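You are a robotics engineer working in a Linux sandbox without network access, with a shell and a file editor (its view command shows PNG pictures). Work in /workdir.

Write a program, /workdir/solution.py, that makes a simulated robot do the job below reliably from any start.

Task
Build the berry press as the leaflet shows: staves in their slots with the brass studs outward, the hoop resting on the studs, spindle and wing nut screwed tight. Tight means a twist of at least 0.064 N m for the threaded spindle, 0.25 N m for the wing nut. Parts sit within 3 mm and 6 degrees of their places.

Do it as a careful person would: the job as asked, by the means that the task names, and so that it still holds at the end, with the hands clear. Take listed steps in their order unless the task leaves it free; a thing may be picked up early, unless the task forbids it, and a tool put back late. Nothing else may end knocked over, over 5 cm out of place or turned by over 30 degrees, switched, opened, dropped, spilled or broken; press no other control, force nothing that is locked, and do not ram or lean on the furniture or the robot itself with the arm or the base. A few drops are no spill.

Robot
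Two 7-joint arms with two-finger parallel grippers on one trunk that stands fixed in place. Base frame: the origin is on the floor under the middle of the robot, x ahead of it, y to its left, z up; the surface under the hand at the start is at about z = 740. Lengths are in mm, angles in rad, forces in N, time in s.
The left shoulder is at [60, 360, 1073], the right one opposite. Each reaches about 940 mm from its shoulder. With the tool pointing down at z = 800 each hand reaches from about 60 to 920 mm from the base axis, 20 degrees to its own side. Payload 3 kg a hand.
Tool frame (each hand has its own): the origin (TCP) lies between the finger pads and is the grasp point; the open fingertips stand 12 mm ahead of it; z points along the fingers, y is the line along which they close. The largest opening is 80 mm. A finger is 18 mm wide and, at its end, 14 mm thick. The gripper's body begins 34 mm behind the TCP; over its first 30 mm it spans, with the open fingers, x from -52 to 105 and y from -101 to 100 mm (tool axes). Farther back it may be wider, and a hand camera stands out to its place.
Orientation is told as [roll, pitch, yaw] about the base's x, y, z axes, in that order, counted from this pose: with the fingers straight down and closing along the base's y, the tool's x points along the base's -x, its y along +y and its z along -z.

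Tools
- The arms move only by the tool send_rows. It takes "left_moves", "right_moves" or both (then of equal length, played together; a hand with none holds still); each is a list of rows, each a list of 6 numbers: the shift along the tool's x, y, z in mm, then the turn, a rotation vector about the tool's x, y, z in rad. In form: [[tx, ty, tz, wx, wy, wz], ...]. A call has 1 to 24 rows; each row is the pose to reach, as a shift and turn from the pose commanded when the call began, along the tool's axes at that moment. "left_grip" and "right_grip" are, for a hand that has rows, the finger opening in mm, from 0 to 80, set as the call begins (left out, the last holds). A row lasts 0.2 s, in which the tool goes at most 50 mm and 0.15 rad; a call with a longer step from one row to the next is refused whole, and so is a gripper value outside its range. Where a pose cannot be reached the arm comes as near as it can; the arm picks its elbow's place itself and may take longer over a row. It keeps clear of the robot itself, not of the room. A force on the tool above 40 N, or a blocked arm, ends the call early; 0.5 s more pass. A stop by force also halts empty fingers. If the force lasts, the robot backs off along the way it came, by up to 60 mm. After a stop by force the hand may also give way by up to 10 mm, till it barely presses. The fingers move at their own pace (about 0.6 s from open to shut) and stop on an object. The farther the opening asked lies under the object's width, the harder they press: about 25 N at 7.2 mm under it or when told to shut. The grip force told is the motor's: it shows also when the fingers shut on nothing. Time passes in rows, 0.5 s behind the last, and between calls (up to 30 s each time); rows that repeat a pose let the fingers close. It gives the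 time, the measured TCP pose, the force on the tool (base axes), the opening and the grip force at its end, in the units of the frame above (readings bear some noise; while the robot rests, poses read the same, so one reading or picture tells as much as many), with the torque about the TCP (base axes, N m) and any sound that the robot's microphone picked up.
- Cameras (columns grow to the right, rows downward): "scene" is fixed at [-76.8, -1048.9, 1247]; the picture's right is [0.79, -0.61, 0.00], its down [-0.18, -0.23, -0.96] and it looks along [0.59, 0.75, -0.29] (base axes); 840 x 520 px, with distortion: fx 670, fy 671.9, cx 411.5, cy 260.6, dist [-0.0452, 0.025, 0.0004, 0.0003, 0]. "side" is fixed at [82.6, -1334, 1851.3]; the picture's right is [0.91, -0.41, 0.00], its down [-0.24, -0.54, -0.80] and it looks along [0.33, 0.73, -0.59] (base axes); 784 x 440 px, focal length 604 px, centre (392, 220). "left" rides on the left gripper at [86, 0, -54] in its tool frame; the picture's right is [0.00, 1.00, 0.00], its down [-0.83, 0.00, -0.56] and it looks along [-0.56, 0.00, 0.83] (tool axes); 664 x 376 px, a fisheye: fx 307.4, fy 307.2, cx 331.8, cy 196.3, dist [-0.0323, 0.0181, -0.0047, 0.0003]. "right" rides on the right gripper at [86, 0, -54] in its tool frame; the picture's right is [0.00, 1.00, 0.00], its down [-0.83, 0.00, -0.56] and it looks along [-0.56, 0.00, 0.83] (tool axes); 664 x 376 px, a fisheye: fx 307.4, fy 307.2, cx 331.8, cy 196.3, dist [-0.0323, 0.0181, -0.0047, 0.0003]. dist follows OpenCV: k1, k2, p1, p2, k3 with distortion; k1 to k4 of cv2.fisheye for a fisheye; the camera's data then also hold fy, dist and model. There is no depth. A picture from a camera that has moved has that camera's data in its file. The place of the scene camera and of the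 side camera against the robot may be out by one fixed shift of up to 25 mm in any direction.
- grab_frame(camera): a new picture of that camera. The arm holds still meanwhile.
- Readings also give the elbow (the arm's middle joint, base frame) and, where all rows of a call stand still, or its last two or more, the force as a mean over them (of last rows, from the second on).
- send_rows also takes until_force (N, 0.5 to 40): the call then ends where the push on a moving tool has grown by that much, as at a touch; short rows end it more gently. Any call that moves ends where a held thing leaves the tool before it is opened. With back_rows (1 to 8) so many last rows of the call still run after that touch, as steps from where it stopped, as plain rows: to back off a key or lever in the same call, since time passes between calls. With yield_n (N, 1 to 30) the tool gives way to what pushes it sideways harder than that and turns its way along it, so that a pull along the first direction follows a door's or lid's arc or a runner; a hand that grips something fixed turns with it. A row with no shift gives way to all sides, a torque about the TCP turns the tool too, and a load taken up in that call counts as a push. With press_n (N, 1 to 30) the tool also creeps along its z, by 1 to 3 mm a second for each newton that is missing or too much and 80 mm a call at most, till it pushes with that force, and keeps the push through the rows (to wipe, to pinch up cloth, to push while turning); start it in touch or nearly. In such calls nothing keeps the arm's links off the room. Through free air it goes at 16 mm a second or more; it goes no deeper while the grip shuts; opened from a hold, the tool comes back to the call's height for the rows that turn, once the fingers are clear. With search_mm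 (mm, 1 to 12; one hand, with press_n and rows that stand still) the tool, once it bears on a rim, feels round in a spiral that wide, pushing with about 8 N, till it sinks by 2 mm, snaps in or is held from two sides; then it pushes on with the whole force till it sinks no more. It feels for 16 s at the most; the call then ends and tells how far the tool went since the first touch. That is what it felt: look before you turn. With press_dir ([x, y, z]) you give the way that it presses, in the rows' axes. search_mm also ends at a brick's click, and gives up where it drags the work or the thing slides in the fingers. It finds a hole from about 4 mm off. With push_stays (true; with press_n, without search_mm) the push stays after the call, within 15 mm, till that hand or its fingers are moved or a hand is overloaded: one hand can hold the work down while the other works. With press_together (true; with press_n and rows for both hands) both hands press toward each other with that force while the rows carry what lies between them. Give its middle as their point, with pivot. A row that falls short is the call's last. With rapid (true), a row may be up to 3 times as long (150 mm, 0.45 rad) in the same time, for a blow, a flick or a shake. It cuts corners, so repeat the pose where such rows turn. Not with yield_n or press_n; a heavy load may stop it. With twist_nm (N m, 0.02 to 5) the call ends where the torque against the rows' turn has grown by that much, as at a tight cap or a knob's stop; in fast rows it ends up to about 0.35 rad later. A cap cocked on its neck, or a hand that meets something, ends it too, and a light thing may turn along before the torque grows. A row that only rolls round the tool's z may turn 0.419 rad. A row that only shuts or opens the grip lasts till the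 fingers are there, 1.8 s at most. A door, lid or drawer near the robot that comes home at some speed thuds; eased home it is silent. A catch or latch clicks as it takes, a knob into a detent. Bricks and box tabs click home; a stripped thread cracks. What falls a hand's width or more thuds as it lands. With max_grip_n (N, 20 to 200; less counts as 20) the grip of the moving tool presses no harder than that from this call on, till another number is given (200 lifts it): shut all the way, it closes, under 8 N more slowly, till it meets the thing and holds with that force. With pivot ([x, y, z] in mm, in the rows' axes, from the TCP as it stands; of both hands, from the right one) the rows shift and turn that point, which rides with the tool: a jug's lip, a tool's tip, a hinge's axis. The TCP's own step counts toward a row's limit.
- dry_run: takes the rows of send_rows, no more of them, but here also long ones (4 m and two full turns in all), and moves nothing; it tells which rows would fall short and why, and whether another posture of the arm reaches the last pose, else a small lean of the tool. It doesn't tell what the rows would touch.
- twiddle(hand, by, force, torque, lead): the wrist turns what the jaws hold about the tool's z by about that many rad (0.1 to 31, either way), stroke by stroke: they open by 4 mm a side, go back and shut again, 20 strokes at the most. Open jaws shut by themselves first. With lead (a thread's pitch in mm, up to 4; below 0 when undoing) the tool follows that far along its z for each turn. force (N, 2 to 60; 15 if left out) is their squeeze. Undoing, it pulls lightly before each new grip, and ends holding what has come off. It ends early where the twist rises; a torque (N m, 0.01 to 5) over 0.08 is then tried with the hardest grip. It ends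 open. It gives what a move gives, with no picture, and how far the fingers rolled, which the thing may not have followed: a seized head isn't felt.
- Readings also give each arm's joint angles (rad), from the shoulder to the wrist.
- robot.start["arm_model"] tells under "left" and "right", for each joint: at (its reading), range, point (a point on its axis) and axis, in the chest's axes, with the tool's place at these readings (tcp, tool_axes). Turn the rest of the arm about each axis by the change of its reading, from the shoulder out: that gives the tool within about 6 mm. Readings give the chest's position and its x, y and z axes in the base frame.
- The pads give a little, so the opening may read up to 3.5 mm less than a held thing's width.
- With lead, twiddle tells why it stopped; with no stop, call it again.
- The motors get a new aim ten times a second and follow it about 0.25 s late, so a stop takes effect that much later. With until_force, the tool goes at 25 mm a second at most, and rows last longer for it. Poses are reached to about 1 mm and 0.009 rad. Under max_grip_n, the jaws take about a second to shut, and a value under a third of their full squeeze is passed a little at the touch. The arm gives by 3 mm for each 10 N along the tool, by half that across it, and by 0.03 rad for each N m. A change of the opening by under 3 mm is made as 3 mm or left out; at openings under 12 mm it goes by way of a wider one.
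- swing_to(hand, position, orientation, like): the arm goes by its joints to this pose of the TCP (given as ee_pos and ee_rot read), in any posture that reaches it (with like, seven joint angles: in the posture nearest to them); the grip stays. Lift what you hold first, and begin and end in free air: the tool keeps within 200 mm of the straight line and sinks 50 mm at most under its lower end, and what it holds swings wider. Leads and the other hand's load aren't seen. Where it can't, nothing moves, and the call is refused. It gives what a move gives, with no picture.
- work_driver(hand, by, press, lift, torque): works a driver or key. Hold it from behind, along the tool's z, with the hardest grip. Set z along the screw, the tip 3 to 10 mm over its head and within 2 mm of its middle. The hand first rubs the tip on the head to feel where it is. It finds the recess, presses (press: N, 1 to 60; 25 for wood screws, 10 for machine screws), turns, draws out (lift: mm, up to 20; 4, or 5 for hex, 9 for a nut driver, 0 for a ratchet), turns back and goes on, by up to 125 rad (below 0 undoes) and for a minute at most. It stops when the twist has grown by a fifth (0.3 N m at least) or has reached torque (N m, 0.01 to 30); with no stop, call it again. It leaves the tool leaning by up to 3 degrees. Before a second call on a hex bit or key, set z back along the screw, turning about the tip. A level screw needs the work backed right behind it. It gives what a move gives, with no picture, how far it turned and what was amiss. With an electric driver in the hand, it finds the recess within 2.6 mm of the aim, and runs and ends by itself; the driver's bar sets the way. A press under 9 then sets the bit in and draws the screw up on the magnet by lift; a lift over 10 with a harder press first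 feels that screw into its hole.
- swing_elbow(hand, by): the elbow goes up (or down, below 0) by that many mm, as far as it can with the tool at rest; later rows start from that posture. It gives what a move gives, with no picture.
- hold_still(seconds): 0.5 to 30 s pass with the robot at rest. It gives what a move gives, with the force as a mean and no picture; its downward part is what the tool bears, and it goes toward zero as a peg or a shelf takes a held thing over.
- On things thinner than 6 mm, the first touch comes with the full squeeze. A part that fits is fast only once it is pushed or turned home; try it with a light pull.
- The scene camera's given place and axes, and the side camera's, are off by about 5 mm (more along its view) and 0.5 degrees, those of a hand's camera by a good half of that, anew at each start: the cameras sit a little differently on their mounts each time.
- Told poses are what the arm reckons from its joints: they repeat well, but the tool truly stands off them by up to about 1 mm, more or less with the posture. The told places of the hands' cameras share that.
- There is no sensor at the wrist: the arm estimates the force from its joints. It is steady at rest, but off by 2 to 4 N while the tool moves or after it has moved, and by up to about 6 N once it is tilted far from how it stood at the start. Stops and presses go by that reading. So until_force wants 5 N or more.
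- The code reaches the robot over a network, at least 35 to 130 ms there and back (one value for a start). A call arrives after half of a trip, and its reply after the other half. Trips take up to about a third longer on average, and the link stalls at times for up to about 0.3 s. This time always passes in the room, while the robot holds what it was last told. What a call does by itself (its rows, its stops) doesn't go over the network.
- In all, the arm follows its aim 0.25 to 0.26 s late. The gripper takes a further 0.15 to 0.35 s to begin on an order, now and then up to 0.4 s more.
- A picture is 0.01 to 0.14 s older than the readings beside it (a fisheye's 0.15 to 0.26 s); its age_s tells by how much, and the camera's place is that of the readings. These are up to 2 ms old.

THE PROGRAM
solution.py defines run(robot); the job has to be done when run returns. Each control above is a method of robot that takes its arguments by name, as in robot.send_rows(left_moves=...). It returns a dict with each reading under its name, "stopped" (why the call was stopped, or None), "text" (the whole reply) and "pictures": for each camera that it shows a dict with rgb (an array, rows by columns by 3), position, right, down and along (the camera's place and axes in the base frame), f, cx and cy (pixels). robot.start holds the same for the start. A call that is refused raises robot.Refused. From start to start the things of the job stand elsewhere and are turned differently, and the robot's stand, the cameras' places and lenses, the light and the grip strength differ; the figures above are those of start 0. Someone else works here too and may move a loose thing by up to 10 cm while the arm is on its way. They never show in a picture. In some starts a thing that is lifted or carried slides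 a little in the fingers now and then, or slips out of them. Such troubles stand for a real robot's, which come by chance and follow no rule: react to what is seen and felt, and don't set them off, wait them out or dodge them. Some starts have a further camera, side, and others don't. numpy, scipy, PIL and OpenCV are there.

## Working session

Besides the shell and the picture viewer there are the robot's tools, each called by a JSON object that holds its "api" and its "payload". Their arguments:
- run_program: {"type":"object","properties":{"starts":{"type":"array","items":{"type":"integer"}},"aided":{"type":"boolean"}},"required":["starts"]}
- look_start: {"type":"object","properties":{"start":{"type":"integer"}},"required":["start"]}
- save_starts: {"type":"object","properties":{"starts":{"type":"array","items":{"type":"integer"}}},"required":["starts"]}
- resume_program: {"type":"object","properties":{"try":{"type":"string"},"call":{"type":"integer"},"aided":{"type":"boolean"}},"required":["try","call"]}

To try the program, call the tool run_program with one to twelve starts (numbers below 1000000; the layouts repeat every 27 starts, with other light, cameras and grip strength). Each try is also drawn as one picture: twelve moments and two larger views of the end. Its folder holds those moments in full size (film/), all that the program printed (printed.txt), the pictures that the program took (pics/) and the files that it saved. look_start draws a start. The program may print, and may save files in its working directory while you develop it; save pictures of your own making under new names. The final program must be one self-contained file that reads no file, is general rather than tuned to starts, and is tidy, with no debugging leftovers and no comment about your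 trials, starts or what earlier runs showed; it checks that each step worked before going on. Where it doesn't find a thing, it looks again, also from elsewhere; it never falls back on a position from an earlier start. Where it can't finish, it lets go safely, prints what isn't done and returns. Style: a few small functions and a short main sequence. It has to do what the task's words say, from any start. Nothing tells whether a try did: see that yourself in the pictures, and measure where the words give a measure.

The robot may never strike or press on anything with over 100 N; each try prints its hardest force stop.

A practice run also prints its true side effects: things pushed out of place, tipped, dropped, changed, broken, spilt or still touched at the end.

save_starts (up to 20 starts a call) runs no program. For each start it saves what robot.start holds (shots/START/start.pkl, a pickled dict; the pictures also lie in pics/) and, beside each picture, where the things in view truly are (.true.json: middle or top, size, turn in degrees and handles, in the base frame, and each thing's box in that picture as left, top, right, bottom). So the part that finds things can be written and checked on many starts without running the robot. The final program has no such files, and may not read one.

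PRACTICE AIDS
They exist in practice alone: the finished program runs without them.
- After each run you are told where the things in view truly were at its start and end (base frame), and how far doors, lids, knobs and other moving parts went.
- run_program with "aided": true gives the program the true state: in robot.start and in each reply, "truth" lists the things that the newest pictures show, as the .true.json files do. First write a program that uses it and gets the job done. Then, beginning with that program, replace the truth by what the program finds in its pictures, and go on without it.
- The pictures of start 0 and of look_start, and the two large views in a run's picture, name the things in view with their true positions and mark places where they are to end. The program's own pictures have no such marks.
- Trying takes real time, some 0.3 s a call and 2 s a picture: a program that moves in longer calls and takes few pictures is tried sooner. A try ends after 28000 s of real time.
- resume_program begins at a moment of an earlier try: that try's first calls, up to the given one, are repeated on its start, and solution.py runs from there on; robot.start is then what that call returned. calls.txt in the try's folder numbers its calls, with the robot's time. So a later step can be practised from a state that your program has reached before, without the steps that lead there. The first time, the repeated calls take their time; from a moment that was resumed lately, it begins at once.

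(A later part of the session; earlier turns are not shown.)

```bash
cd /workdir && cat src/c_vision.py src/d_hand.py
```

```text
# ---------------------------------------------------------------- vision

class View:
    """One picture of a hand camera, with the pose and opening of that hand."""

    def __init__(self, picture, tool, opening, mount, tint):
        self.tool, self.opening, self.camera, self.tint = tool, round(opening), tool @ mount, tint
        self.focus = np.array([picture["f"], picture["fy"]], np.float32)
        self.centre = np.array([picture["cx"], picture["cy"]], np.float32)
        self.lens = [float(k) for k in picture["dist"]]
        light = (picture["rgb"].astype(np.float32) / 255) ** 2.2
        self.light = cv2.GaussianBlur(light * (0.15 / np.percentile(light[:, 100:-100, 0], 50)), (0, 0), 0.6)
        self.field = np.zeros(light.shape[:2], np.float32)
        cv2.circle(self.field, (light.shape[1] // 2, light.shape[0] // 2), 322, 1e6, -1)
        self.field[:4] = self.field[-4:] = self.field[:, :20] = self.field[:, -20:] = 0
        self.depth = self.field

    def edginess(self):
        """Eight layers, one for each direction: how clearly an edge runs that way near each pixel."""
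        shade = np.sqrt(self.light + 0.003)
        right, down = cv2.Sobel(shade, -1, 1, 0), cv2.Sobel(shade, -1, 0, 1)
        strength = norm(np.hypot(right, down), axis=2) + 1e-6
        layers = [cv2.dilate(np.minimum(strength / 0.25, 1) * (norm(down * np.cos(a) - right * np.sin(a), axis=2) / strength) ** 8,
                             np.ones((3, 3))) for a in around(8) / 2]
        return layers - np.mean(layers, 0) / 2

    @functools.lru_cache(4)
    def likeness(self, colour):
        """How near each pixel's hue is to a colour, which is told against the boards' own and with a tolerance."""
        if colour is None:
            return np.ones_like(self.field)
        shade = np.sqrt(cv2.GaussianBlur(self.light, (0, 0), 1) / self.tint + 1e-5)
        angle = np.arccos(np.minimum(shade @ colour[:3] / norm(shade, axis=2) / norm(colour[:3]), 1))
        return (1 / (1 + (angle / colour[3] / 1.4) ** 4)).astype(np.float32)

    def pixels(self, points):
        """Where points given in the camera's axes lie in the picture."""
        radius = np.hypot(points[..., 0], points[..., 1]) + 1e-6
        angle = np.arctan2(radius, points[..., 2])
        square, (a, b, c, d) = np.minimum(angle * angle, 2), self.lens
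        scale = angle * (1 + square * (a + square * (b + square * (c + square * d)))) / radius
        return points[..., :2] * scale[..., None] * self.focus + self.centre

    def read(self, image, pixels, *layer):
        column = np.clip(pixels[..., 0] + 0.5, 0, self.field.shape[1] - 1).astype(int)
        row = np.clip(pixels[..., 1] + 0.5, 0, self.field.shape[0] - 1).astype(int)
        return image[(*layer, row, column)]

    def at(self, image, points):
        return self.read(image, self.pixels(moved(inv(self.camera), points)))

    def rays(self):
        """The line of sight of each pixel, in the camera's axes."""
        spots = (np.indices(self.field.shape)[::-1].transpose(1, 2, 0) - self.centre) / self.focus
        radius, angles = norm(spots, axis=2, keepdims=True) + 1e-9, np.linspace(0, 1.5, 60)
        radii = (self.pixels(np.c_[np.sin(angles), 0 * angles, np.cos(angles)]) - self.centre)[:, 0] / self.focus[0]
        angle = np.interp(radius, radii, angles)
        return np.dstack([spots / radius * np.sin(angle), np.cos(angle)])

    def behind(self, things, masks=()):
        """Notes how far one sees past the fingers and these (shape, pose) pairs; masks also hide what lies just before them."""
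        self.depth = self.field.copy()
        for lead, (shape, place) in [*itertools.product([-6], [(fingers(self.opening), self.tool), *things]), *itertools.product([60], masks)]:
            camera = inv(place) @ self.camera
            for solid in shape.solids:
                pixels = self.pixels(moved(inv(camera), solid.points))
                (left, top), (right, bottom) = np.maximum([pixels.min(0) - 2, pixels.max(0) + 3], 0).astype(int)
                area = np.s_[top:bottom, left:right]
                self.depth[area] = np.minimum(self.depth[area], solid.entry(camera[:3, 3], self.rays[area] @ camera[:3, :3].T) - lead)
        self.depth = cv2.erode(self.depth, np.ones((3, 3)), iterations=3 if masks else 1)
        return self

    def directions(self, edges):
        """For edge elements in the camera's axes: which layer of the edginess they belong to."""
        along = np.diff(self.pixels(edges), axis=1)[:, 0]
        return np.round(np.arctan2(along[:, 1], along[:, 0]) * 8 / PI).astype(int) % 8

    def discount(self, shape, place):
        """Takes the edges of a known thing out of the edginess."""
        place = inv(self.camera) @ place
        edges = moved(place, self.visible(shape, place))
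        for pixel, layer in zip(self.pixels(edges[:, 0]).round().astype(int), self.directions(edges)):
            for beside in (-1, 0, 1):
                cv2.circle(self.edginess[(layer + beside) % 8], pixel, 4, 0, -1)

    def match(self, edges, window, colour):
        """For edge elements in the camera's axes: the nearest edge of that colour in the picture, its normal and strength."""
        ends = self.pixels(edges)
        spot, along = ends[:, 0], ends[:, 1] - ends[:, 0]
        along /= norm(along, axis=1, keepdims=True) + 1e-12
        across = along[:, ::-1] * (-1, 1)
        steps = np.arange(-window - 1, window + 1.01, 0.25)
        grid = spot[:, None] + across[:, None] * steps[:, None]
        profile = np.mean([cv2.remap(self.light, (grid + side * along[:, None]).astype(np.float32), None, cv2.INTER_CUBIC)
                           for side in (-1.5, 0, 1.5)], 0)
        level = np.sqrt(np.maximum(profile.mean(1, keepdims=True), 0) + 0.003)
        slope = 11 * norm((profile[:, 4:] - profile[:, :-4]) / level, axis=2)
        before, middle, after, steps = slope[:, :-2], slope[:, 1:-1], slope[:, 2:], steps[3:-3]
        peaks = (middle >= before) & (middle > after) & (middle > 0.25)
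        hue = self.read(self.likeness(colour), grid)
        merit = np.minimum(middle, 1.2) * np.exp(-(steps / window) ** 2) * (0.2 + np.maximum(hue[:, :-6], hue[:, 6:]))
        best = np.arange(len(spot)), (peaks * merit).argmax(1)
        bend = np.minimum(before[best] - 2 * middle[best] + after[best], -1e-9)
        offset = steps[best[1]] + 0.25 * np.clip(0.5 * (before[best] - after[best]) / bend, -1, 1)
        return spot + across * offset[:, None], across, peaks[best] * np.minimum(middle[best], 1)

    def outline(self, shape, place, rough=False):
        """The edge elements of a thing placed in the camera's axes, thinned out where they crowd in the picture."""
        edges = shape.outline(inv(place)[:3, 3], rough)
        cells = self.pixels(moved(place, edges[:, 0])) // 1.5 @ (1, 4096)
        return edges[np.unique(cells, return_index=True)[1]]

    def visible(self, shape, place):
        edges = self.outline(shape, place)
        points = moved(place, edges[:, 0])
        return edges[self.read(self.depth, self.pixels(points)) > norm(points, axis=1)]

    def rate(self, shape, guess, shifts):
        """How well the picture shows a thing at the guess, slid by each of the shifts."""
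        place = inv(self.camera) @ guess
        edges = moved(place, self.outline(shape, place, rough=True))
        slid = (shifts @ self.camera[:3, :3])[:, None]
        pixels = self.pixels((edges[:, 0] + slid).astype(np.float32))
        shown = self.read(self.depth, pixels) > norm(edges[:, 0], axis=1)
        scores = np.where(shown, self.read(self.edginess, pixels, self.directions(edges)), 0.15).mean(1)
        if shape.colour:
            inside = self.pixels((moved(place, shape.core) + slid).astype(np.float32))
            scores *= np.minimum(1, 0.2 + self.read(self.likeness(shape.colour), inside).mean(1))
        return scores

    def scan(self, shape, guesses, reach, axes=STILL):
        """Slides each guess by up to reach along the x and y of axes. Gives (score, pose) pairs, the best first."""
        found = []
        for guess in guesses:
            steps = np.linspace(-reach, reach, 2 * int(110 * reach / norm(moved(guess, shape.middle) - self.camera[:3, 3]) + 0.9) + 1)
            shifts = np.stack(np.meshgrid(steps, steps), -1).reshape(-1, 2) @ axes[:3, :2].T
            scores = self.rate(shape, guess, shifts)
            found.append((scores.max(), pose(shifts[scores.argmax()]) @ guess))
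        return sorted(found, key=lambda pair: -pair[0])

    def settle(self, shape, guesses, reach, spread, axes=STILL):
        """Finds a thing near one of the guesses; spread tells how far it may shift and turn along the axes."""
        score, guess = self.scan(shape, guesses, reach, axes)[0]
        return Sighting(score, *refine([self], shape, guess, spread, axes))


Sighting = collections.namedtuple("Sighting", "score agreement place")


def fit(sightings, spread, windows=(4, 2.5, 1.5, 1.5)):
    """Finds the values x that lay the shapes' edges on the pictures' edges.

    A sighting is (view, shape, place), where place(x) is the shape's pose in the camera's axes;
    spread tells how far each value is expected to lie from zero. Gives x and the share of edges that agree.
    """
    spread = np.array(spread, float)
    x = np.zeros(len(spread))
    for window in windows:
        found = []
        for view, shape, place in sightings:
            edges = view.visible(shape, place(x * spread))
            if len(edges) >= 12:
                found.append((view, place, edges[:, 0], *view.match(moved(place(x * spread), edges), window, shape.colour)))
        if not found:
            return x * spread, 0
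        strength = np.concatenate([entry[-1] for entry in found])

        def misses(x):
            return np.concatenate([((view.pixels(moved(place(x * spread), points)) - spots) * across).sum(1)
                                   for view, place, points, spots, across, _ in found])

        for _ in range(3):
            miss = misses(x)
            slopes = np.array([(misses(x + nudge) - miss) / 1e-3 for nudge in 1e-3 * np.eye(len(x))])
            weighted = slopes * strength / (1 + (4 * miss / window) ** 2) / 0.6 ** 2
            x = x - np.linalg.solve(weighted @ slopes.T + np.eye(len(x)), weighted @ miss + x)
    return x * spread, np.mean(np.minimum(2 * strength, 1) / (1 + (misses(x) / 0.7) ** 4))


def refine(views, shape, guess, spread, axes=STILL, **options):
    """Corrects a thing's pose by shifts along the axes and turns about its middle. Gives the agreement and the pose."""
    frame = axes.copy()
    frame[:3, 3] = moved(guess, shape.middle)
    rest = inv(frame) @ guess
    x, agreement = fit([(view, shape, lambda x, ahead=inv(view.camera) @ frame: ahead @ pose(x[:3], x[3:]) @ rest) for view in views],
                       spread, **options)
    return agreement, frame @ pose(x[:3], x[3:]) @ rest


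# ---------------------------------------------------------------- the hands

Load = collections.namedtuple("Load", "thing hold width origin")


def swing_and_yaw(tool):
    """Splits an orientation into its lean from straight down and its turn about the vertical."""
    axis = np.cross([0, 0, -1], tool[:3, 2])
    swing = unit(axis) * np.arctan2(norm(axis), -tool[2, 2])
    upright = inv(pose(turn=swing)) @ tool @ DOWN
    return swing, np.arctan2(upright[1, 0], upright[0, 0])


def at_height(tool, z):
    return shift(z=z - tool[2, 3]) @ tool


def rolled(tool, angle, step):
    """Poses that only roll the tool round its z, and then come to rest."""
    count = int(abs(angle) / step) + 1
    return [tool @ turn(z=angle * min(row / count, 1)) for row in range(1, count + 2)]


class Hand:
    REACH, FLANGE, OFFSET, LIMB = 715, 207, 88, 385

    def __init__(self, robot, side):
        self.robot, self.side, self.sign = robot, side, 1 if side == "left" else -1
        self.read(robot.start)
        self.aim, self.tint, self.load = self.tool, np.ones(3), None
        self.shoulder = np.add(robot.start["chest position"], robot.start["arm_model"][side]["point"][0])
        self.home = pose(self.shoulder + (340, 190 * self.sign, 0)) @ DOWN
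        picture = robot.start["pictures"][side]
        axes = Rotation.from_matrix(np.transpose([picture[axis] for axis in ("right", "down", "along")]))
        self.mount = inv(self.tool) @ pose(picture["position"], axes.as_rotvec())

    def read(self, reply):
        axes = Rotation.from_euler("xyz", reply[self.side + "_ee_rot"])
        self.tool = pose(reply[self.side + "_ee_pos"], axes.as_rotvec()) @ DOWN
        self.opening = reply[self.side + "_width"]
        self.wound = self.sign * (reply[self.side + "_joint angles"][6] + PI / 4)
        return reply

    def posture(self, tool):
        """For a pose of the tool: the wrist's place, how well it is bent, and the last joint's turn from mid range."""
        flange = tool[:3, 3] - self.FLANGE * tool[:3, 2]
        half = (self.shoulder - flange) / 2
        elbow = half + (0, 0, np.sqrt(max(0, self.LIMB ** 2 - half @ half)))
        inward, forearm = unit(half @ tool[:3, :2]), unit(elbow) @ tool[:3, :2]
        wound = (np.arctan2(forearm[1], forearm[0]) + self.sign * PI / 4 + PI) % (2 * PI) - PI
        return flange + self.OFFSET * tool[:3, :2] @ inward, forearm @ inward, wound

    def strain(self, tool):
        """What a pose of the tool costs the arm: near zero if easy, infinite if out of reach."""
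        wrist, bend, wound = self.posture(tool)
        stretch = norm(wrist - self.shoulder)
        if stretch > self.REACH or bend < 0.05 or tool[2, 2] > -0.3:
            return np.inf
        return (max(0, stretch - 670) / 22) ** 2 + (max(0, 0.5 - bend) / 0.25) ** 2 + 0.1 * wound ** 2 + (wound / 2.4) ** 6

    def path(self, start, target, pace=45):
        """Poses along the straight line, one for each row, turning the way that the wrist allows."""
        (swing, yaw), (end_swing, end_yaw) = swing_and_yaw(start), swing_and_yaw(target)
        spin = (end_yaw - yaw + PI) % (2 * PI) - PI
        if abs(spin) > 0.3:
            spin += 2 * PI * np.round((self.posture(target)[2] - self.wound - spin) / (2 * PI))
        way = target[:3, 3] - start[:3, 3]
        count = int(max(norm(way) / pace, (abs(spin) + norm(end_swing - swing)) / 0.145)) + 1
        return [pose(start[:3, 3] + way * share, swing + (end_swing - swing) * share) @ turn(z=yaw + spin * share) @ DOWN
                for share in np.arange(1, count + 1) / count]

    def send(self, poses, grip=None, **options):
        """Runs through the poses, one row each. Tells why that was cut short, if it was."""
        if grip is not None:
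            options[self.side + "_grip"] = float(np.clip(grip, 0, 80))
        for first in range(0, len(poses), 24):
            rows = poses[first:first + 24]
            options[self.side + "_moves"] = [as_row(inv(self.aim) @ row).tolist() for row in rows]
            stopped = self.read(self.robot.send_rows(**options))["stopped"]
            lag = as_row(inv(rows[-1]) @ self.tool)
            self.aim = self.tool if stopped or norm(lag[:3]) > 2.5 or norm(lag[3:]) > 0.025 else rows[-1]
            if stopped or norm(lag[:3]) > 12:
                return stopped or "out of reach"

    def move(self, *targets, pace=45, **options):
        """Goes to the poses along straight lines, coming to rest at each corner."""
        rows = []
        for start, target in zip((self.aim, *targets), targets):
            rows += rows[-1:] + self.path(start, target, pace)
        return self.send(rows, **options)

    def steer(self, target, point):
        """Goes to a pose so exactly that a point given in the tool's axes is off by a few tenths at most."""
        self.move(target, target, pace=10)
        for gain in (1, 0.8, 0.7, 0.7, 0.7):
            miss = moved(target, point) - moved(self.tool, point)
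            if norm(miss[:2]) < 0.3:
                break
            aim = pose(gain * np.clip(miss, -2, 2)) @ self.aim
            self.send([shift(z=6) @ aim, aim, aim, aim])

    def set_fingers(self, opening):
        self.send([self.aim], grip=opening)

    def holds(self, width):
        return max(width - 4.5, 0.6) < self.opening < width + 3

    def look(self):
        self.read(self.robot.hold_still(seconds=0.5))
        picture = self.robot.grab_frame(camera=self.side)["pictures"][self.side]
        return View(picture, self.tool, self.opening, self.mount, self.tint)
```

```bash
cd /workdir && cat -n src/e_scene.py; cat -n src/f_plan.py
```

```text
     1	# ---------------------------------------------------------------- where things are
     2	
     3	LOOSE = (3, 3, 2, 0.08, 0.08, 0.1)
     4	LEVEL = (2, 2, 0.7, 0, 0, 0.05)
     5	SURVEY = (-100, -265), (70, -265), (-90, 265), (70, 265), (-130, -430), (100, -430), (-130, -60), (120, -90), (-110, 430), (100, 90)
     6	
     7	
     8	class Stuck(Exception):
     9	    pass
    10	
    11	
    12	class Thing:
    13	    def __init__(self, kind, place=None):
    14	        self.kind, self.place = kind, place
    15	
    16	
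    17	def wobbles(kind, place, tip=0.2):
    18	    """A pose, and the same turned and tipped a little about the thing's middle."""
    19	    middle = pose(moved(place, kind.shape.middle))
    20	    tips = [STILL] + [turn(tip * np.cos(a), tip * np.sin(a)) for a in around(8) if tip]
    21	    turns = (0, -0.06, 0.06, -0.12, 0.12) if len(kind.rests) > 1 else (0,)
    22	    return [middle @ tipped @ turn(z=angle) @ inv(middle) @ place for tipped in tips for angle in turns]
    23	
    24	
    25	def convinces(kind, seen):
    26	    """The coils of the spring show as stripes rather than as an outline."""
    27	    return seen.agreement > 0.5 or kind is SPRING and seen.score > 0.38
    28	
    29	
    30	def unrolled(kind, place):
    31	    """A round thing that lies on its side, told with its y level."""
    32	    if kind not in (SPRING, SPINDLE, SPACER) or abs(place[2, 2]) > 0.7:
    33	        return place
    34	    return place @ turn(z=np.arctan2(-place[2, 1], -place[2, 0]))
    35	
    36	
    37	class Scene:
    38	    def __init__(self, robot):
    39	        self.hands = Hand(robot, "left"), Hand(robot, "right")
    40	        self.bench, self.pan = None, Thing(PAN)
    41	        self.things, self.fitted = [self.pan], []
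    42	
    43	    def add(self, kind, place=None):
    44	        self.things.append(Thing(kind, place))
    45	        return self.things[-1]
    46	
    47	    def besides(self, *left_out):
    48	        return [(thing.kind.shape, thing.place) for thing in self.things if thing not in left_out and thing.place is not None]
    49	
    50	    def around(self, thing):
    51	        return [(BENCH, self.bench), *self.besides(thing)]
    52	
    53	    def floors(self, points, margin=0):
    54	        """The height of the table or the bench under points, which are given in the bench's axes."""
    55	        return np.max([z * (BENCH.distance(points * (1, 1, 0) + (0, 0, z - 4)) < -margin) for z in (19.3, 10)], 0)
    56	
    57	    def grounded(self, view, kind, place):
    58	        """Slides a guess along the line of sight till it rests on what lies under it."""
    59	        ray = moved(place, kind.shape.middle) - view.camera[:3, 3]
    60	        for _ in range(2):
    61	            points = moved(inv(self.bench) @ place, kind.shape.points[::3])
    62	            place = pose(ray * (self.floors(points, 3) - points[:, 2]).max() / min(ray[2], -1)) @ place
    63	        return place
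    64	
    65	    def search(self, view, thing):
    66	        """Seeks a thing all over the part of the table that the picture shows well."""
    67	        kind = thing.kind
    68	        view.behind([], [(OFF_TABLE, self.bench), *self.besides(thing)])
    69	        for shape in BENCH, OFF_TABLE:
    70	            view.discount(shape, self.bench)
    71	        likely = cv2.dilate(view.likeness(kind.colour) * (view.depth == view.field.max()), np.ones((90, 90))) * (view.field > 0)
    72	        spots = [self.bench @ shift(x, y, 10) for x in range(TABLE_EDGE + 10, 200, 64) for y in range(-512, 513, 64)]
    73	        spots = [spot for spot in spots if norm((spot - view.camera)[:3, 3]) < 480 and view.at(likely, spot[:3, 3]) > 0.6]
    74	        guesses = view.scan(kind.shape, [spot @ rest for spot in spots for rest in kind.rests], 32, kind.colour)[:5]
    75	        found = [self.locate(view, kind, self.grounded(view, kind, guess), 7) for _, guess in guesses]
    76	        return max(found, key=lambda seen: seen.score * seen.agreement, default=Sighting(0, 0, None))
    77	
    78	    def flat(self, kind, place):
    79	        """The nearest pose in which a thing rests flat on the table or the bench."""
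    80	        up = place[:3, :3] @ max((rest[2, :3] for rest in kind.rests), key=lambda up: up @ place[2, :3])
    81	        middle, axis = pose(moved(place, kind.shape.middle)), np.cross(up, [0, 0, 1])
    82	        place = middle @ pose(turn=unit(axis) * np.arctan2(norm(axis), up[2])) @ inv(middle) @ place
    83	        points = moved(inv(self.bench) @ place, kind.shape.points)
    84	        return shift(z=np.percentile(self.floors(points), 70) - points[:, 2].min()) @ place
    85	
    86	    def locate(self, view, kind, guess, reach):
    87	        """Finds a loose thing near a guess: flat on its support, unless the picture clearly shows it tipped."""
    88	        level = view.settle(kind, wobbles(kind, self.flat(kind, guess), 0), reach, LEVEL)
    89	        if kind is SPRING:
    90	            return level
    91	        tipped = view.settle(kind, [guess] + [self.grounded(view, kind, place) for place in wobbles(kind, guess)], reach, LOOSE)
    92	        return tipped if tipped.agreement > level.agreement + 0.08 else level
    93	
    94	    def note(self, thing, place):
    95	        for fitted in self.fitted if thing is self.pan else ():
    96	            fitted.place = place @ inv(thing.place) @ fitted.place
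    97	        thing.place = unrolled(thing.kind, place)
    98	
    99	    def follow(self, view, thing):
   100	        """Corrects a thing's pose from a picture. Tells whether it still is about where it was."""
   101	        kind = thing.kind
   102	        view.behind(self.around(thing))
   103	        if kind in (PAN, SPINDLE, STAVE) and thing.place[2, 2] > 0.99:
   104	            seen = view.settle(kind, [thing.place], 12, LEVEL)
   105	        else:
   106	            seen = self.locate(view, kind, thing.place, 12)
   107	        if convinces(kind, seen):
   108	            self.note(thing, seen.place)
   109	        return convinces(kind, seen)
   110	
   111	    def sees_pan(self, view):
   112	        return len(view.behind(self.around(self.pan)).visible(PAN.shape, inv(view.camera) @ self.pan.place)) > 115
   113	
   114	    def route(self, hand, start, target, load):
   115	        """Poses that lead up, across and down, over everything on the way."""
   116	        points = np.vstack([gripper(80).points, moved(load.hold, load.thing.kind.shape.points)]) if load else gripper(80).points
   117	        way = [start] + hand.path(start, target)
   118	        hang = max(-(points @ row[2, :3]).min() for row in way)
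   119	        tops = [moved(place, shape.points)[:, 2].max() for shape, place in self.besides(load and load.thing)
   120	                if min(norm((row - place)[:2, 3]) for row in way) < 190]
   121	        height = max(tops + [self.bench[2, 3] + 90]) + 15 + hang
   122	        return [at_height(tool, max(height, tool[2, 3])) for tool in (start, target)] + [target]
   123	
   124	    def park(self, hand):
   125	        if norm((hand.aim - hand.home)[:3, 3]) > 20:
   126	            hand.move(*self.route(hand, hand.aim, hand.home, hand.load))
   127	
   128	    def go(self, hand, target, grip=None):
   129	        """Takes a hand to a pose, after the other one has made room. Tells why that was cut short, if it was."""
   130	        self.park(self.hands[hand is self.hands[0]])
   131	        if not differ(hand.aim, target, 20, 0.15):
   132	            return hand.move(target, grip=grip)
   133	        up, *onward = self.route(hand, hand.aim, target, hand.load)
   134	        return hand.move(up) or hand.move(*onward, grip=grip)
   135	
   136	    def look_at(self, point, height=255):
   137	        """Takes a picture of a point of the table with the hand that has it easier."""
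   138	        hand = min(self.hands, key=lambda hand: norm(point - hand.shoulder))
   139	        way = (point - hand.shoulder)[:2]
   140	        x, y = hand.shoulder[:2] + unit(way) * np.clip(norm(way) - 50, 400, 740)
   141	        self.go(hand, shift(x, y, self.bench[2, 3] + height) @ turn(z=np.arctan2(way[1], way[0])) @ DOWN, grip=80)
   142	        return hand.look()
   143	
   144	    def find(self, things, first=()):
   145	        """Looks from one place after another till all the things are found; a doubtful find has to show again in a closer look."""
   146	        spots = [*first, *[moved(self.bench, np.array([x, y, 0])) for x, y in SURVEY]]
   147	        spots, doubts = [(spot, 255) for spot in spots], []
   148	        for thing in things:
   149	            thing.place = None
   150	        while missing := [thing for thing in things if thing.place is None]:
   151	            if not spots:
   152	                raise Stuck(f"the {missing[0].kind.name} is nowhere to be seen")
   153	            view = self.look_at(*spots.pop(0))
   154	            for thing in missing:
   155	                score, agreement, place = self.search(view, thing)
   156	                if score > 0.38 and agreement > 0.42:
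   157	                    middle = moved(place, thing.kind.shape.middle)
   158	                    if score > 0.52 and agreement > 0.53 or any(other is thing and norm(middle - spot) < 8 for other, spot in doubts):
   159	                        self.note(thing, place)
   160	                    elif len(doubts) < 12:
   161	                        doubts.append((thing, middle))
   162	                        spots.insert(0, (middle, 170))
   163	
   164	    def find_again(self, thing, *places):
   165	        """For a thing that does not show where it was: looks at the likely places from elsewhere, and then all around."""
   166	        if thing is self.pan:
   167	            return self.find_pan(thing.place[:3, 3])
   168	        for thing.place in places:
   169	            if self.follow(self.look_at(moved(thing.place, thing.kind.shape.middle), 200), thing):
   170	                return
   171	        self.find([thing], [place[:3, 3] for place in places])
   172	
   173	    def measure_mount(self, hand):
   174	        """Finds how a camera sits on its hand from where it sees the finger pads."""
   175	        view = hand.look()
   176	        shape = pads(hand.opening)
   177	        guess = view.scan(shape, [view.tool @ shift(z=z) for z in range(-16, 17)], 16, axes=view.tool)[0][1]
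   178	        agreement, place = refine(view, shape, guess, (3, 3, 3, 0.005, 0.005, 0.005), view.camera)
   179	        if agreement < 0.6:
   180	            raise Stuck(f"the {hand.side} camera does not show the fingers")
   181	        hand.mount = inv(place) @ view.camera
   182	        view.camera = view.tool @ hand.mount
   183	        return view
   184	
   185	    def find_bench(self, hand):
   186	        """Finds the two boards, and measures their colour as this hand's camera shows it."""
   187	        for x, y in ((600, 280), (660, 150), (600, 400)):
   188	            hand.move(at_height(hand.home, hand.aim[2, 3]), pose(hand.shoulder * (1, 0, 1) + (x, hand.sign * (360 - y), -50)) @ DOWN)
   189	            view = hand.look().behind([])
   190	            guesses = [shift(x, y, 740) @ turn(z=angle) for x in (680, 780) for y in range(-200, 201, 100)
   191	                       for angle in np.arange(-0.15, 0.16, 0.03)]
   192	            guess = view.scan(BENCH, guesses, 50)[0][1]
   193	            agreement, place = refine(view, BENCH, guess, (5, 5, 3, 0, 0, 0.03), guess, windows=(8, 5, 3, 2, 1.5))
   194	            if agreement > 0.5:
   195	                self.bench = place
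   196	                shades = view.at(view.light, moved(place, BENCH.core))[view.at(view.depth, moved(place, BENCH.core)) > 1000]
   197	                hand.tint = np.median(shades / shades[:, 1:2], 0)
   198	                return
   199	        raise Stuck("the boards are nowhere to be seen")
   200	
   201	    def find_pan(self, point):
   202	        """Finds the pan: first its middle, then its slots, then which way the spout points."""
   203	        for offset in ((-60, 0, 0), (-60, 90, 0), (-60, -90, 0), (-170, 0, 0)):
   204	            view = self.look_at(point + offset).behind(self.besides(self.pan, *self.fitted))
   205	            guesses = [self.bench @ shift(x, y) for x in range(-170, 200, 60) for y in range(-180, 181, 60)]
   206	            middle = view.scan(PAN.shape, guesses, 30)[0][1]
   207	            seen = view.settle(PAN, [middle @ twist for twist in spun(12, span=PI / 5)], 4, LEVEL)
   208	            if seen.agreement > 0.6 and seen.score > 0.5:
   209	                grey = lambda place: view.at(view.likeness(GREY), moved(place, SPOUT.at[:3, 3] + np.outer(range(6, 26), SPOUT.at[:3, 2]))).mean()
   210	                return self.note(self.pan, max((seen.place @ twist for twist in spun(10)),
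   211	                                               key=lambda place: grey(place) - max(grey(place @ shift(y=side)) for side in (14, -14))))
   212	        raise Stuck("the pan is nowhere to be seen")
   213	
   214	    def calibrate(self, hand, own_pads):
   215	        """Sets a camera's mount exactly: seen from three sides, the pan has to come out in one place."""
   216	        views = []
   217	        for yaw in (0.3, -0.9, -2.1):
   218	            self.go(hand, pose(self.pan.place[:3, 3] + (0, 0, 190)) @ turn(z=hand.sign * yaw) @ shift(-45) @ DOWN, grip=80)
   219	            views.append(hand.look())
   220	            if not self.follow(views[-1], self.pan):
   221	                return False
   222	        camera = lambda x: inv(hand.mount @ pose(x[:3], x[3:6]))
   223	        pan = lambda x: self.pan.place @ pose(x[6:9], x[9:])
   224	        x, _ = fit([(own_pads, pads(80), camera)] + [(view, PAN.shape, lambda x, view=view: camera(x) @ inv(view.tool) @ pan(x)) for view in views],
   225	                   (2, 2, 2, 0.005, 0.005, 0.005, 2, 2, 2, 0, 0, 0.02))
   226	        hand.mount, self.pan.place = inv(camera(x)), pan(x)
   227	        return True
   228	
   229	
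     1	# ---------------------------------------------------------------- choosing grips
     2	
     3	Plan = collections.namedtuple("Plan", "cost hand thing grip goal")
     4	PLAY = 14
     5	HOVER = shift(z=-50)
     6	
     7	
     8	def floor_gap(scene, tool, opening):
     9	    points = moved(inv(scene.bench) @ tool, gripper(opening).points)
    10	    return min(BENCH.distance(points).min(), TABLE_AND_LEAFLET.distance(points).min())
    11	
    12	
    13	def room(scene, hand, tool, opening, thing):
    14	    """How far gripper and wrist stay from everything but that thing."""
    15	    near = [(shape, place) for shape, place in scene.besides(thing) if norm((place - tool)[:3, 3]) < 380]
    16	    wrist = hand.posture(tool)[0]
    17	    wrist_gaps = [shape.distance(moved(inv(place), wrist)) - 68 for shape, place in near + [(TABLE_AND_LEAFLET, scene.bench)]]
    18	    return min(gap(gripper(opening), tool, near), *wrist_gaps)
    19	
    20	
    21	def crowding(scene, hand, tool, opening, thing):
    22	    """What it costs to have the hand there: zero if it is well clear, infinite if it would bump into something."""
    23	    floor = floor_gap(scene, tool, opening)
    24	    free = room(scene, hand, tool, opening, thing) if floor > -4 else 0
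    25	    return np.inf if free < 0.8 else 4 * max(0, 1 - free / 14) ** 2 + 0.5 * max(0, 1 - floor) ** 2
    26	
    27	
    28	def best_plan(scene, things, goals):
    29	    """The cheapest way to take one of the things to one of the goals, or None."""
    30	    options = []
    31	    for hand, thing in itertools.product(scene.hands, things):
    32	        for number, grip in enumerate(thing.kind.grips):
    33	            cost = grip.cost + hand.strain(thing.place @ grip.tool) + norm((hand.aim - thing.place @ grip.tool)[:3, :3]) / 8
    34	            if cost < np.inf:
    35	                options += [(cost + hand.strain(goal @ grip.tool), hand, thing, number, goal) for goal in goals]
    36	
    37	    @functools.cache
    38	    def taking(hand, thing, number):
    39	        grip = thing.kind.grips[number]
    40	        tool = thing.place @ grip.tool
    41	        cost = crowding(scene, hand, tool, grip.width + PLAY, thing)
    42	        return cost if cost == np.inf else cost + crowding(scene, hand, tool @ HOVER, grip.width + PLAY, thing)
    43	
    44	    best = Plan(np.inf, *[None] * 4)
    45	    for cost, hand, thing, number, goal in sorted(options, key=lambda option: option[0]):
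    46	        grip = thing.kind.grips[number]
    47	        if cost >= best.cost:
    48	            break
    49	        if cost + taking(hand, thing, number) < best.cost:
    50	            corners = scene.route(hand, thing.place @ grip.tool, goal @ grip.tool, Load(thing, inv(grip.tool), grip.width, None))[:2]
    51	            cost += taking(hand, thing, number) + sum(hand.strain(corner) for corner in corners) / 4
    52	            if cost < best.cost:
    53	                cost += crowding(scene, hand, goal @ grip.tool, grip.width + PLAY, thing)
    54	                best = min(best, Plan(cost, hand, thing, grip, goal), key=lambda plan: plan.cost)
    55	    return best if best.hand else None
    56	
    57	
    58	def stands_free(scene, thing, place):
    59	    """Whether a thing would stand there wholly on one surface, and clear of everything else."""
    60	    points = moved(inv(scene.bench) @ place, thing.kind.shape.points)
    61	    floor = points[:, 2].min()
    62	    under = BENCH.distance(points * (1, 1, 0) + (0, 0, 5))
    63	    even = under.max() < -3 if floor > 5 else under.min() > 8
    64	    return (even and floor < 15 and BENCH.distance(points + (0, 0, 9)).min() > 8
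    65	            and gap(thing.kind.shape, place, scene.besides(thing)) > 20)
    66	
    67	
    68	def stopovers(scene, thing, goals):
    69	    """Poses at some free spot that a hand can take a thing to, and from which one can take it on to a goal."""
    70	    kind, middle = thing.kind, moved(thing.place, thing.kind.shape.middle)
    71	    spots = [scene.bench @ shift(x, y) for x in range(-150, 121, 30) for y in range(-450, 451, 30)]
    72	    reach = lambda spot: min(norm((spot[:3, 3] - hand.shoulder)[:2]) for hand in scene.hands)
    73	    spots = sorted(spots, key=lambda spot: norm((spot[:3, 3] - middle)[:2]) + 2 * max(0, reach(spot) - 640))[:70]
    74	    for attitude, spot in itertools.product((STILL, pose(-middle) @ thing.place), spots):
    75	        stands = [stand for twist in spun(12) if stands_free(scene, thing, stand := scene.flat(kind, spot @ twist @ attitude))]
    76	        if best_plan(scene, [thing], stands):
    77	            stands = [stand for stand in stands if best_plan(scene, [Thing(kind, stand)], goals)]
    78	            if best_plan(scene, [thing], stands):
    79	                return stands
    80	    return []
    81	
    82	
    83	def work_place(scene):
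    84	    """Where on the table the pan is best within reach of both hands, and can be drawn to without touching anything."""
    85	    start = scene.pan.place
    86	    others = scene.besides(scene.pan)
    87	
    88	    def stretch(spot):
    89	        left, right = [norm((spot[:3, 3] - hand.shoulder)[:2]) for hand in scene.hands]
    90	        return (max(left + 50, right) - 600) + abs(moved(inv(scene.bench), spot[:3, 3])[1]) / 4
    91	
    92	    spots = [scene.bench @ shift(x, y) for x in range(TABLE_EDGE + 85, 100, 12) for y in range(-36, 37, 12)]
    93	    for spot in sorted(spots, key=stretch):
    94	        way = (spot - start)[:3, 3] * (1, 1, 0)
    95	        if all(gap(PAN.shape, pose(way * share) @ start, others) > margin for share, margin in ((1, 18), (0.8, 12), (0.6, 10), (0.4, 6), (0.2, 3))):
    96	            return pose(way) @ start
    97	    return start
    98	
    99	
```

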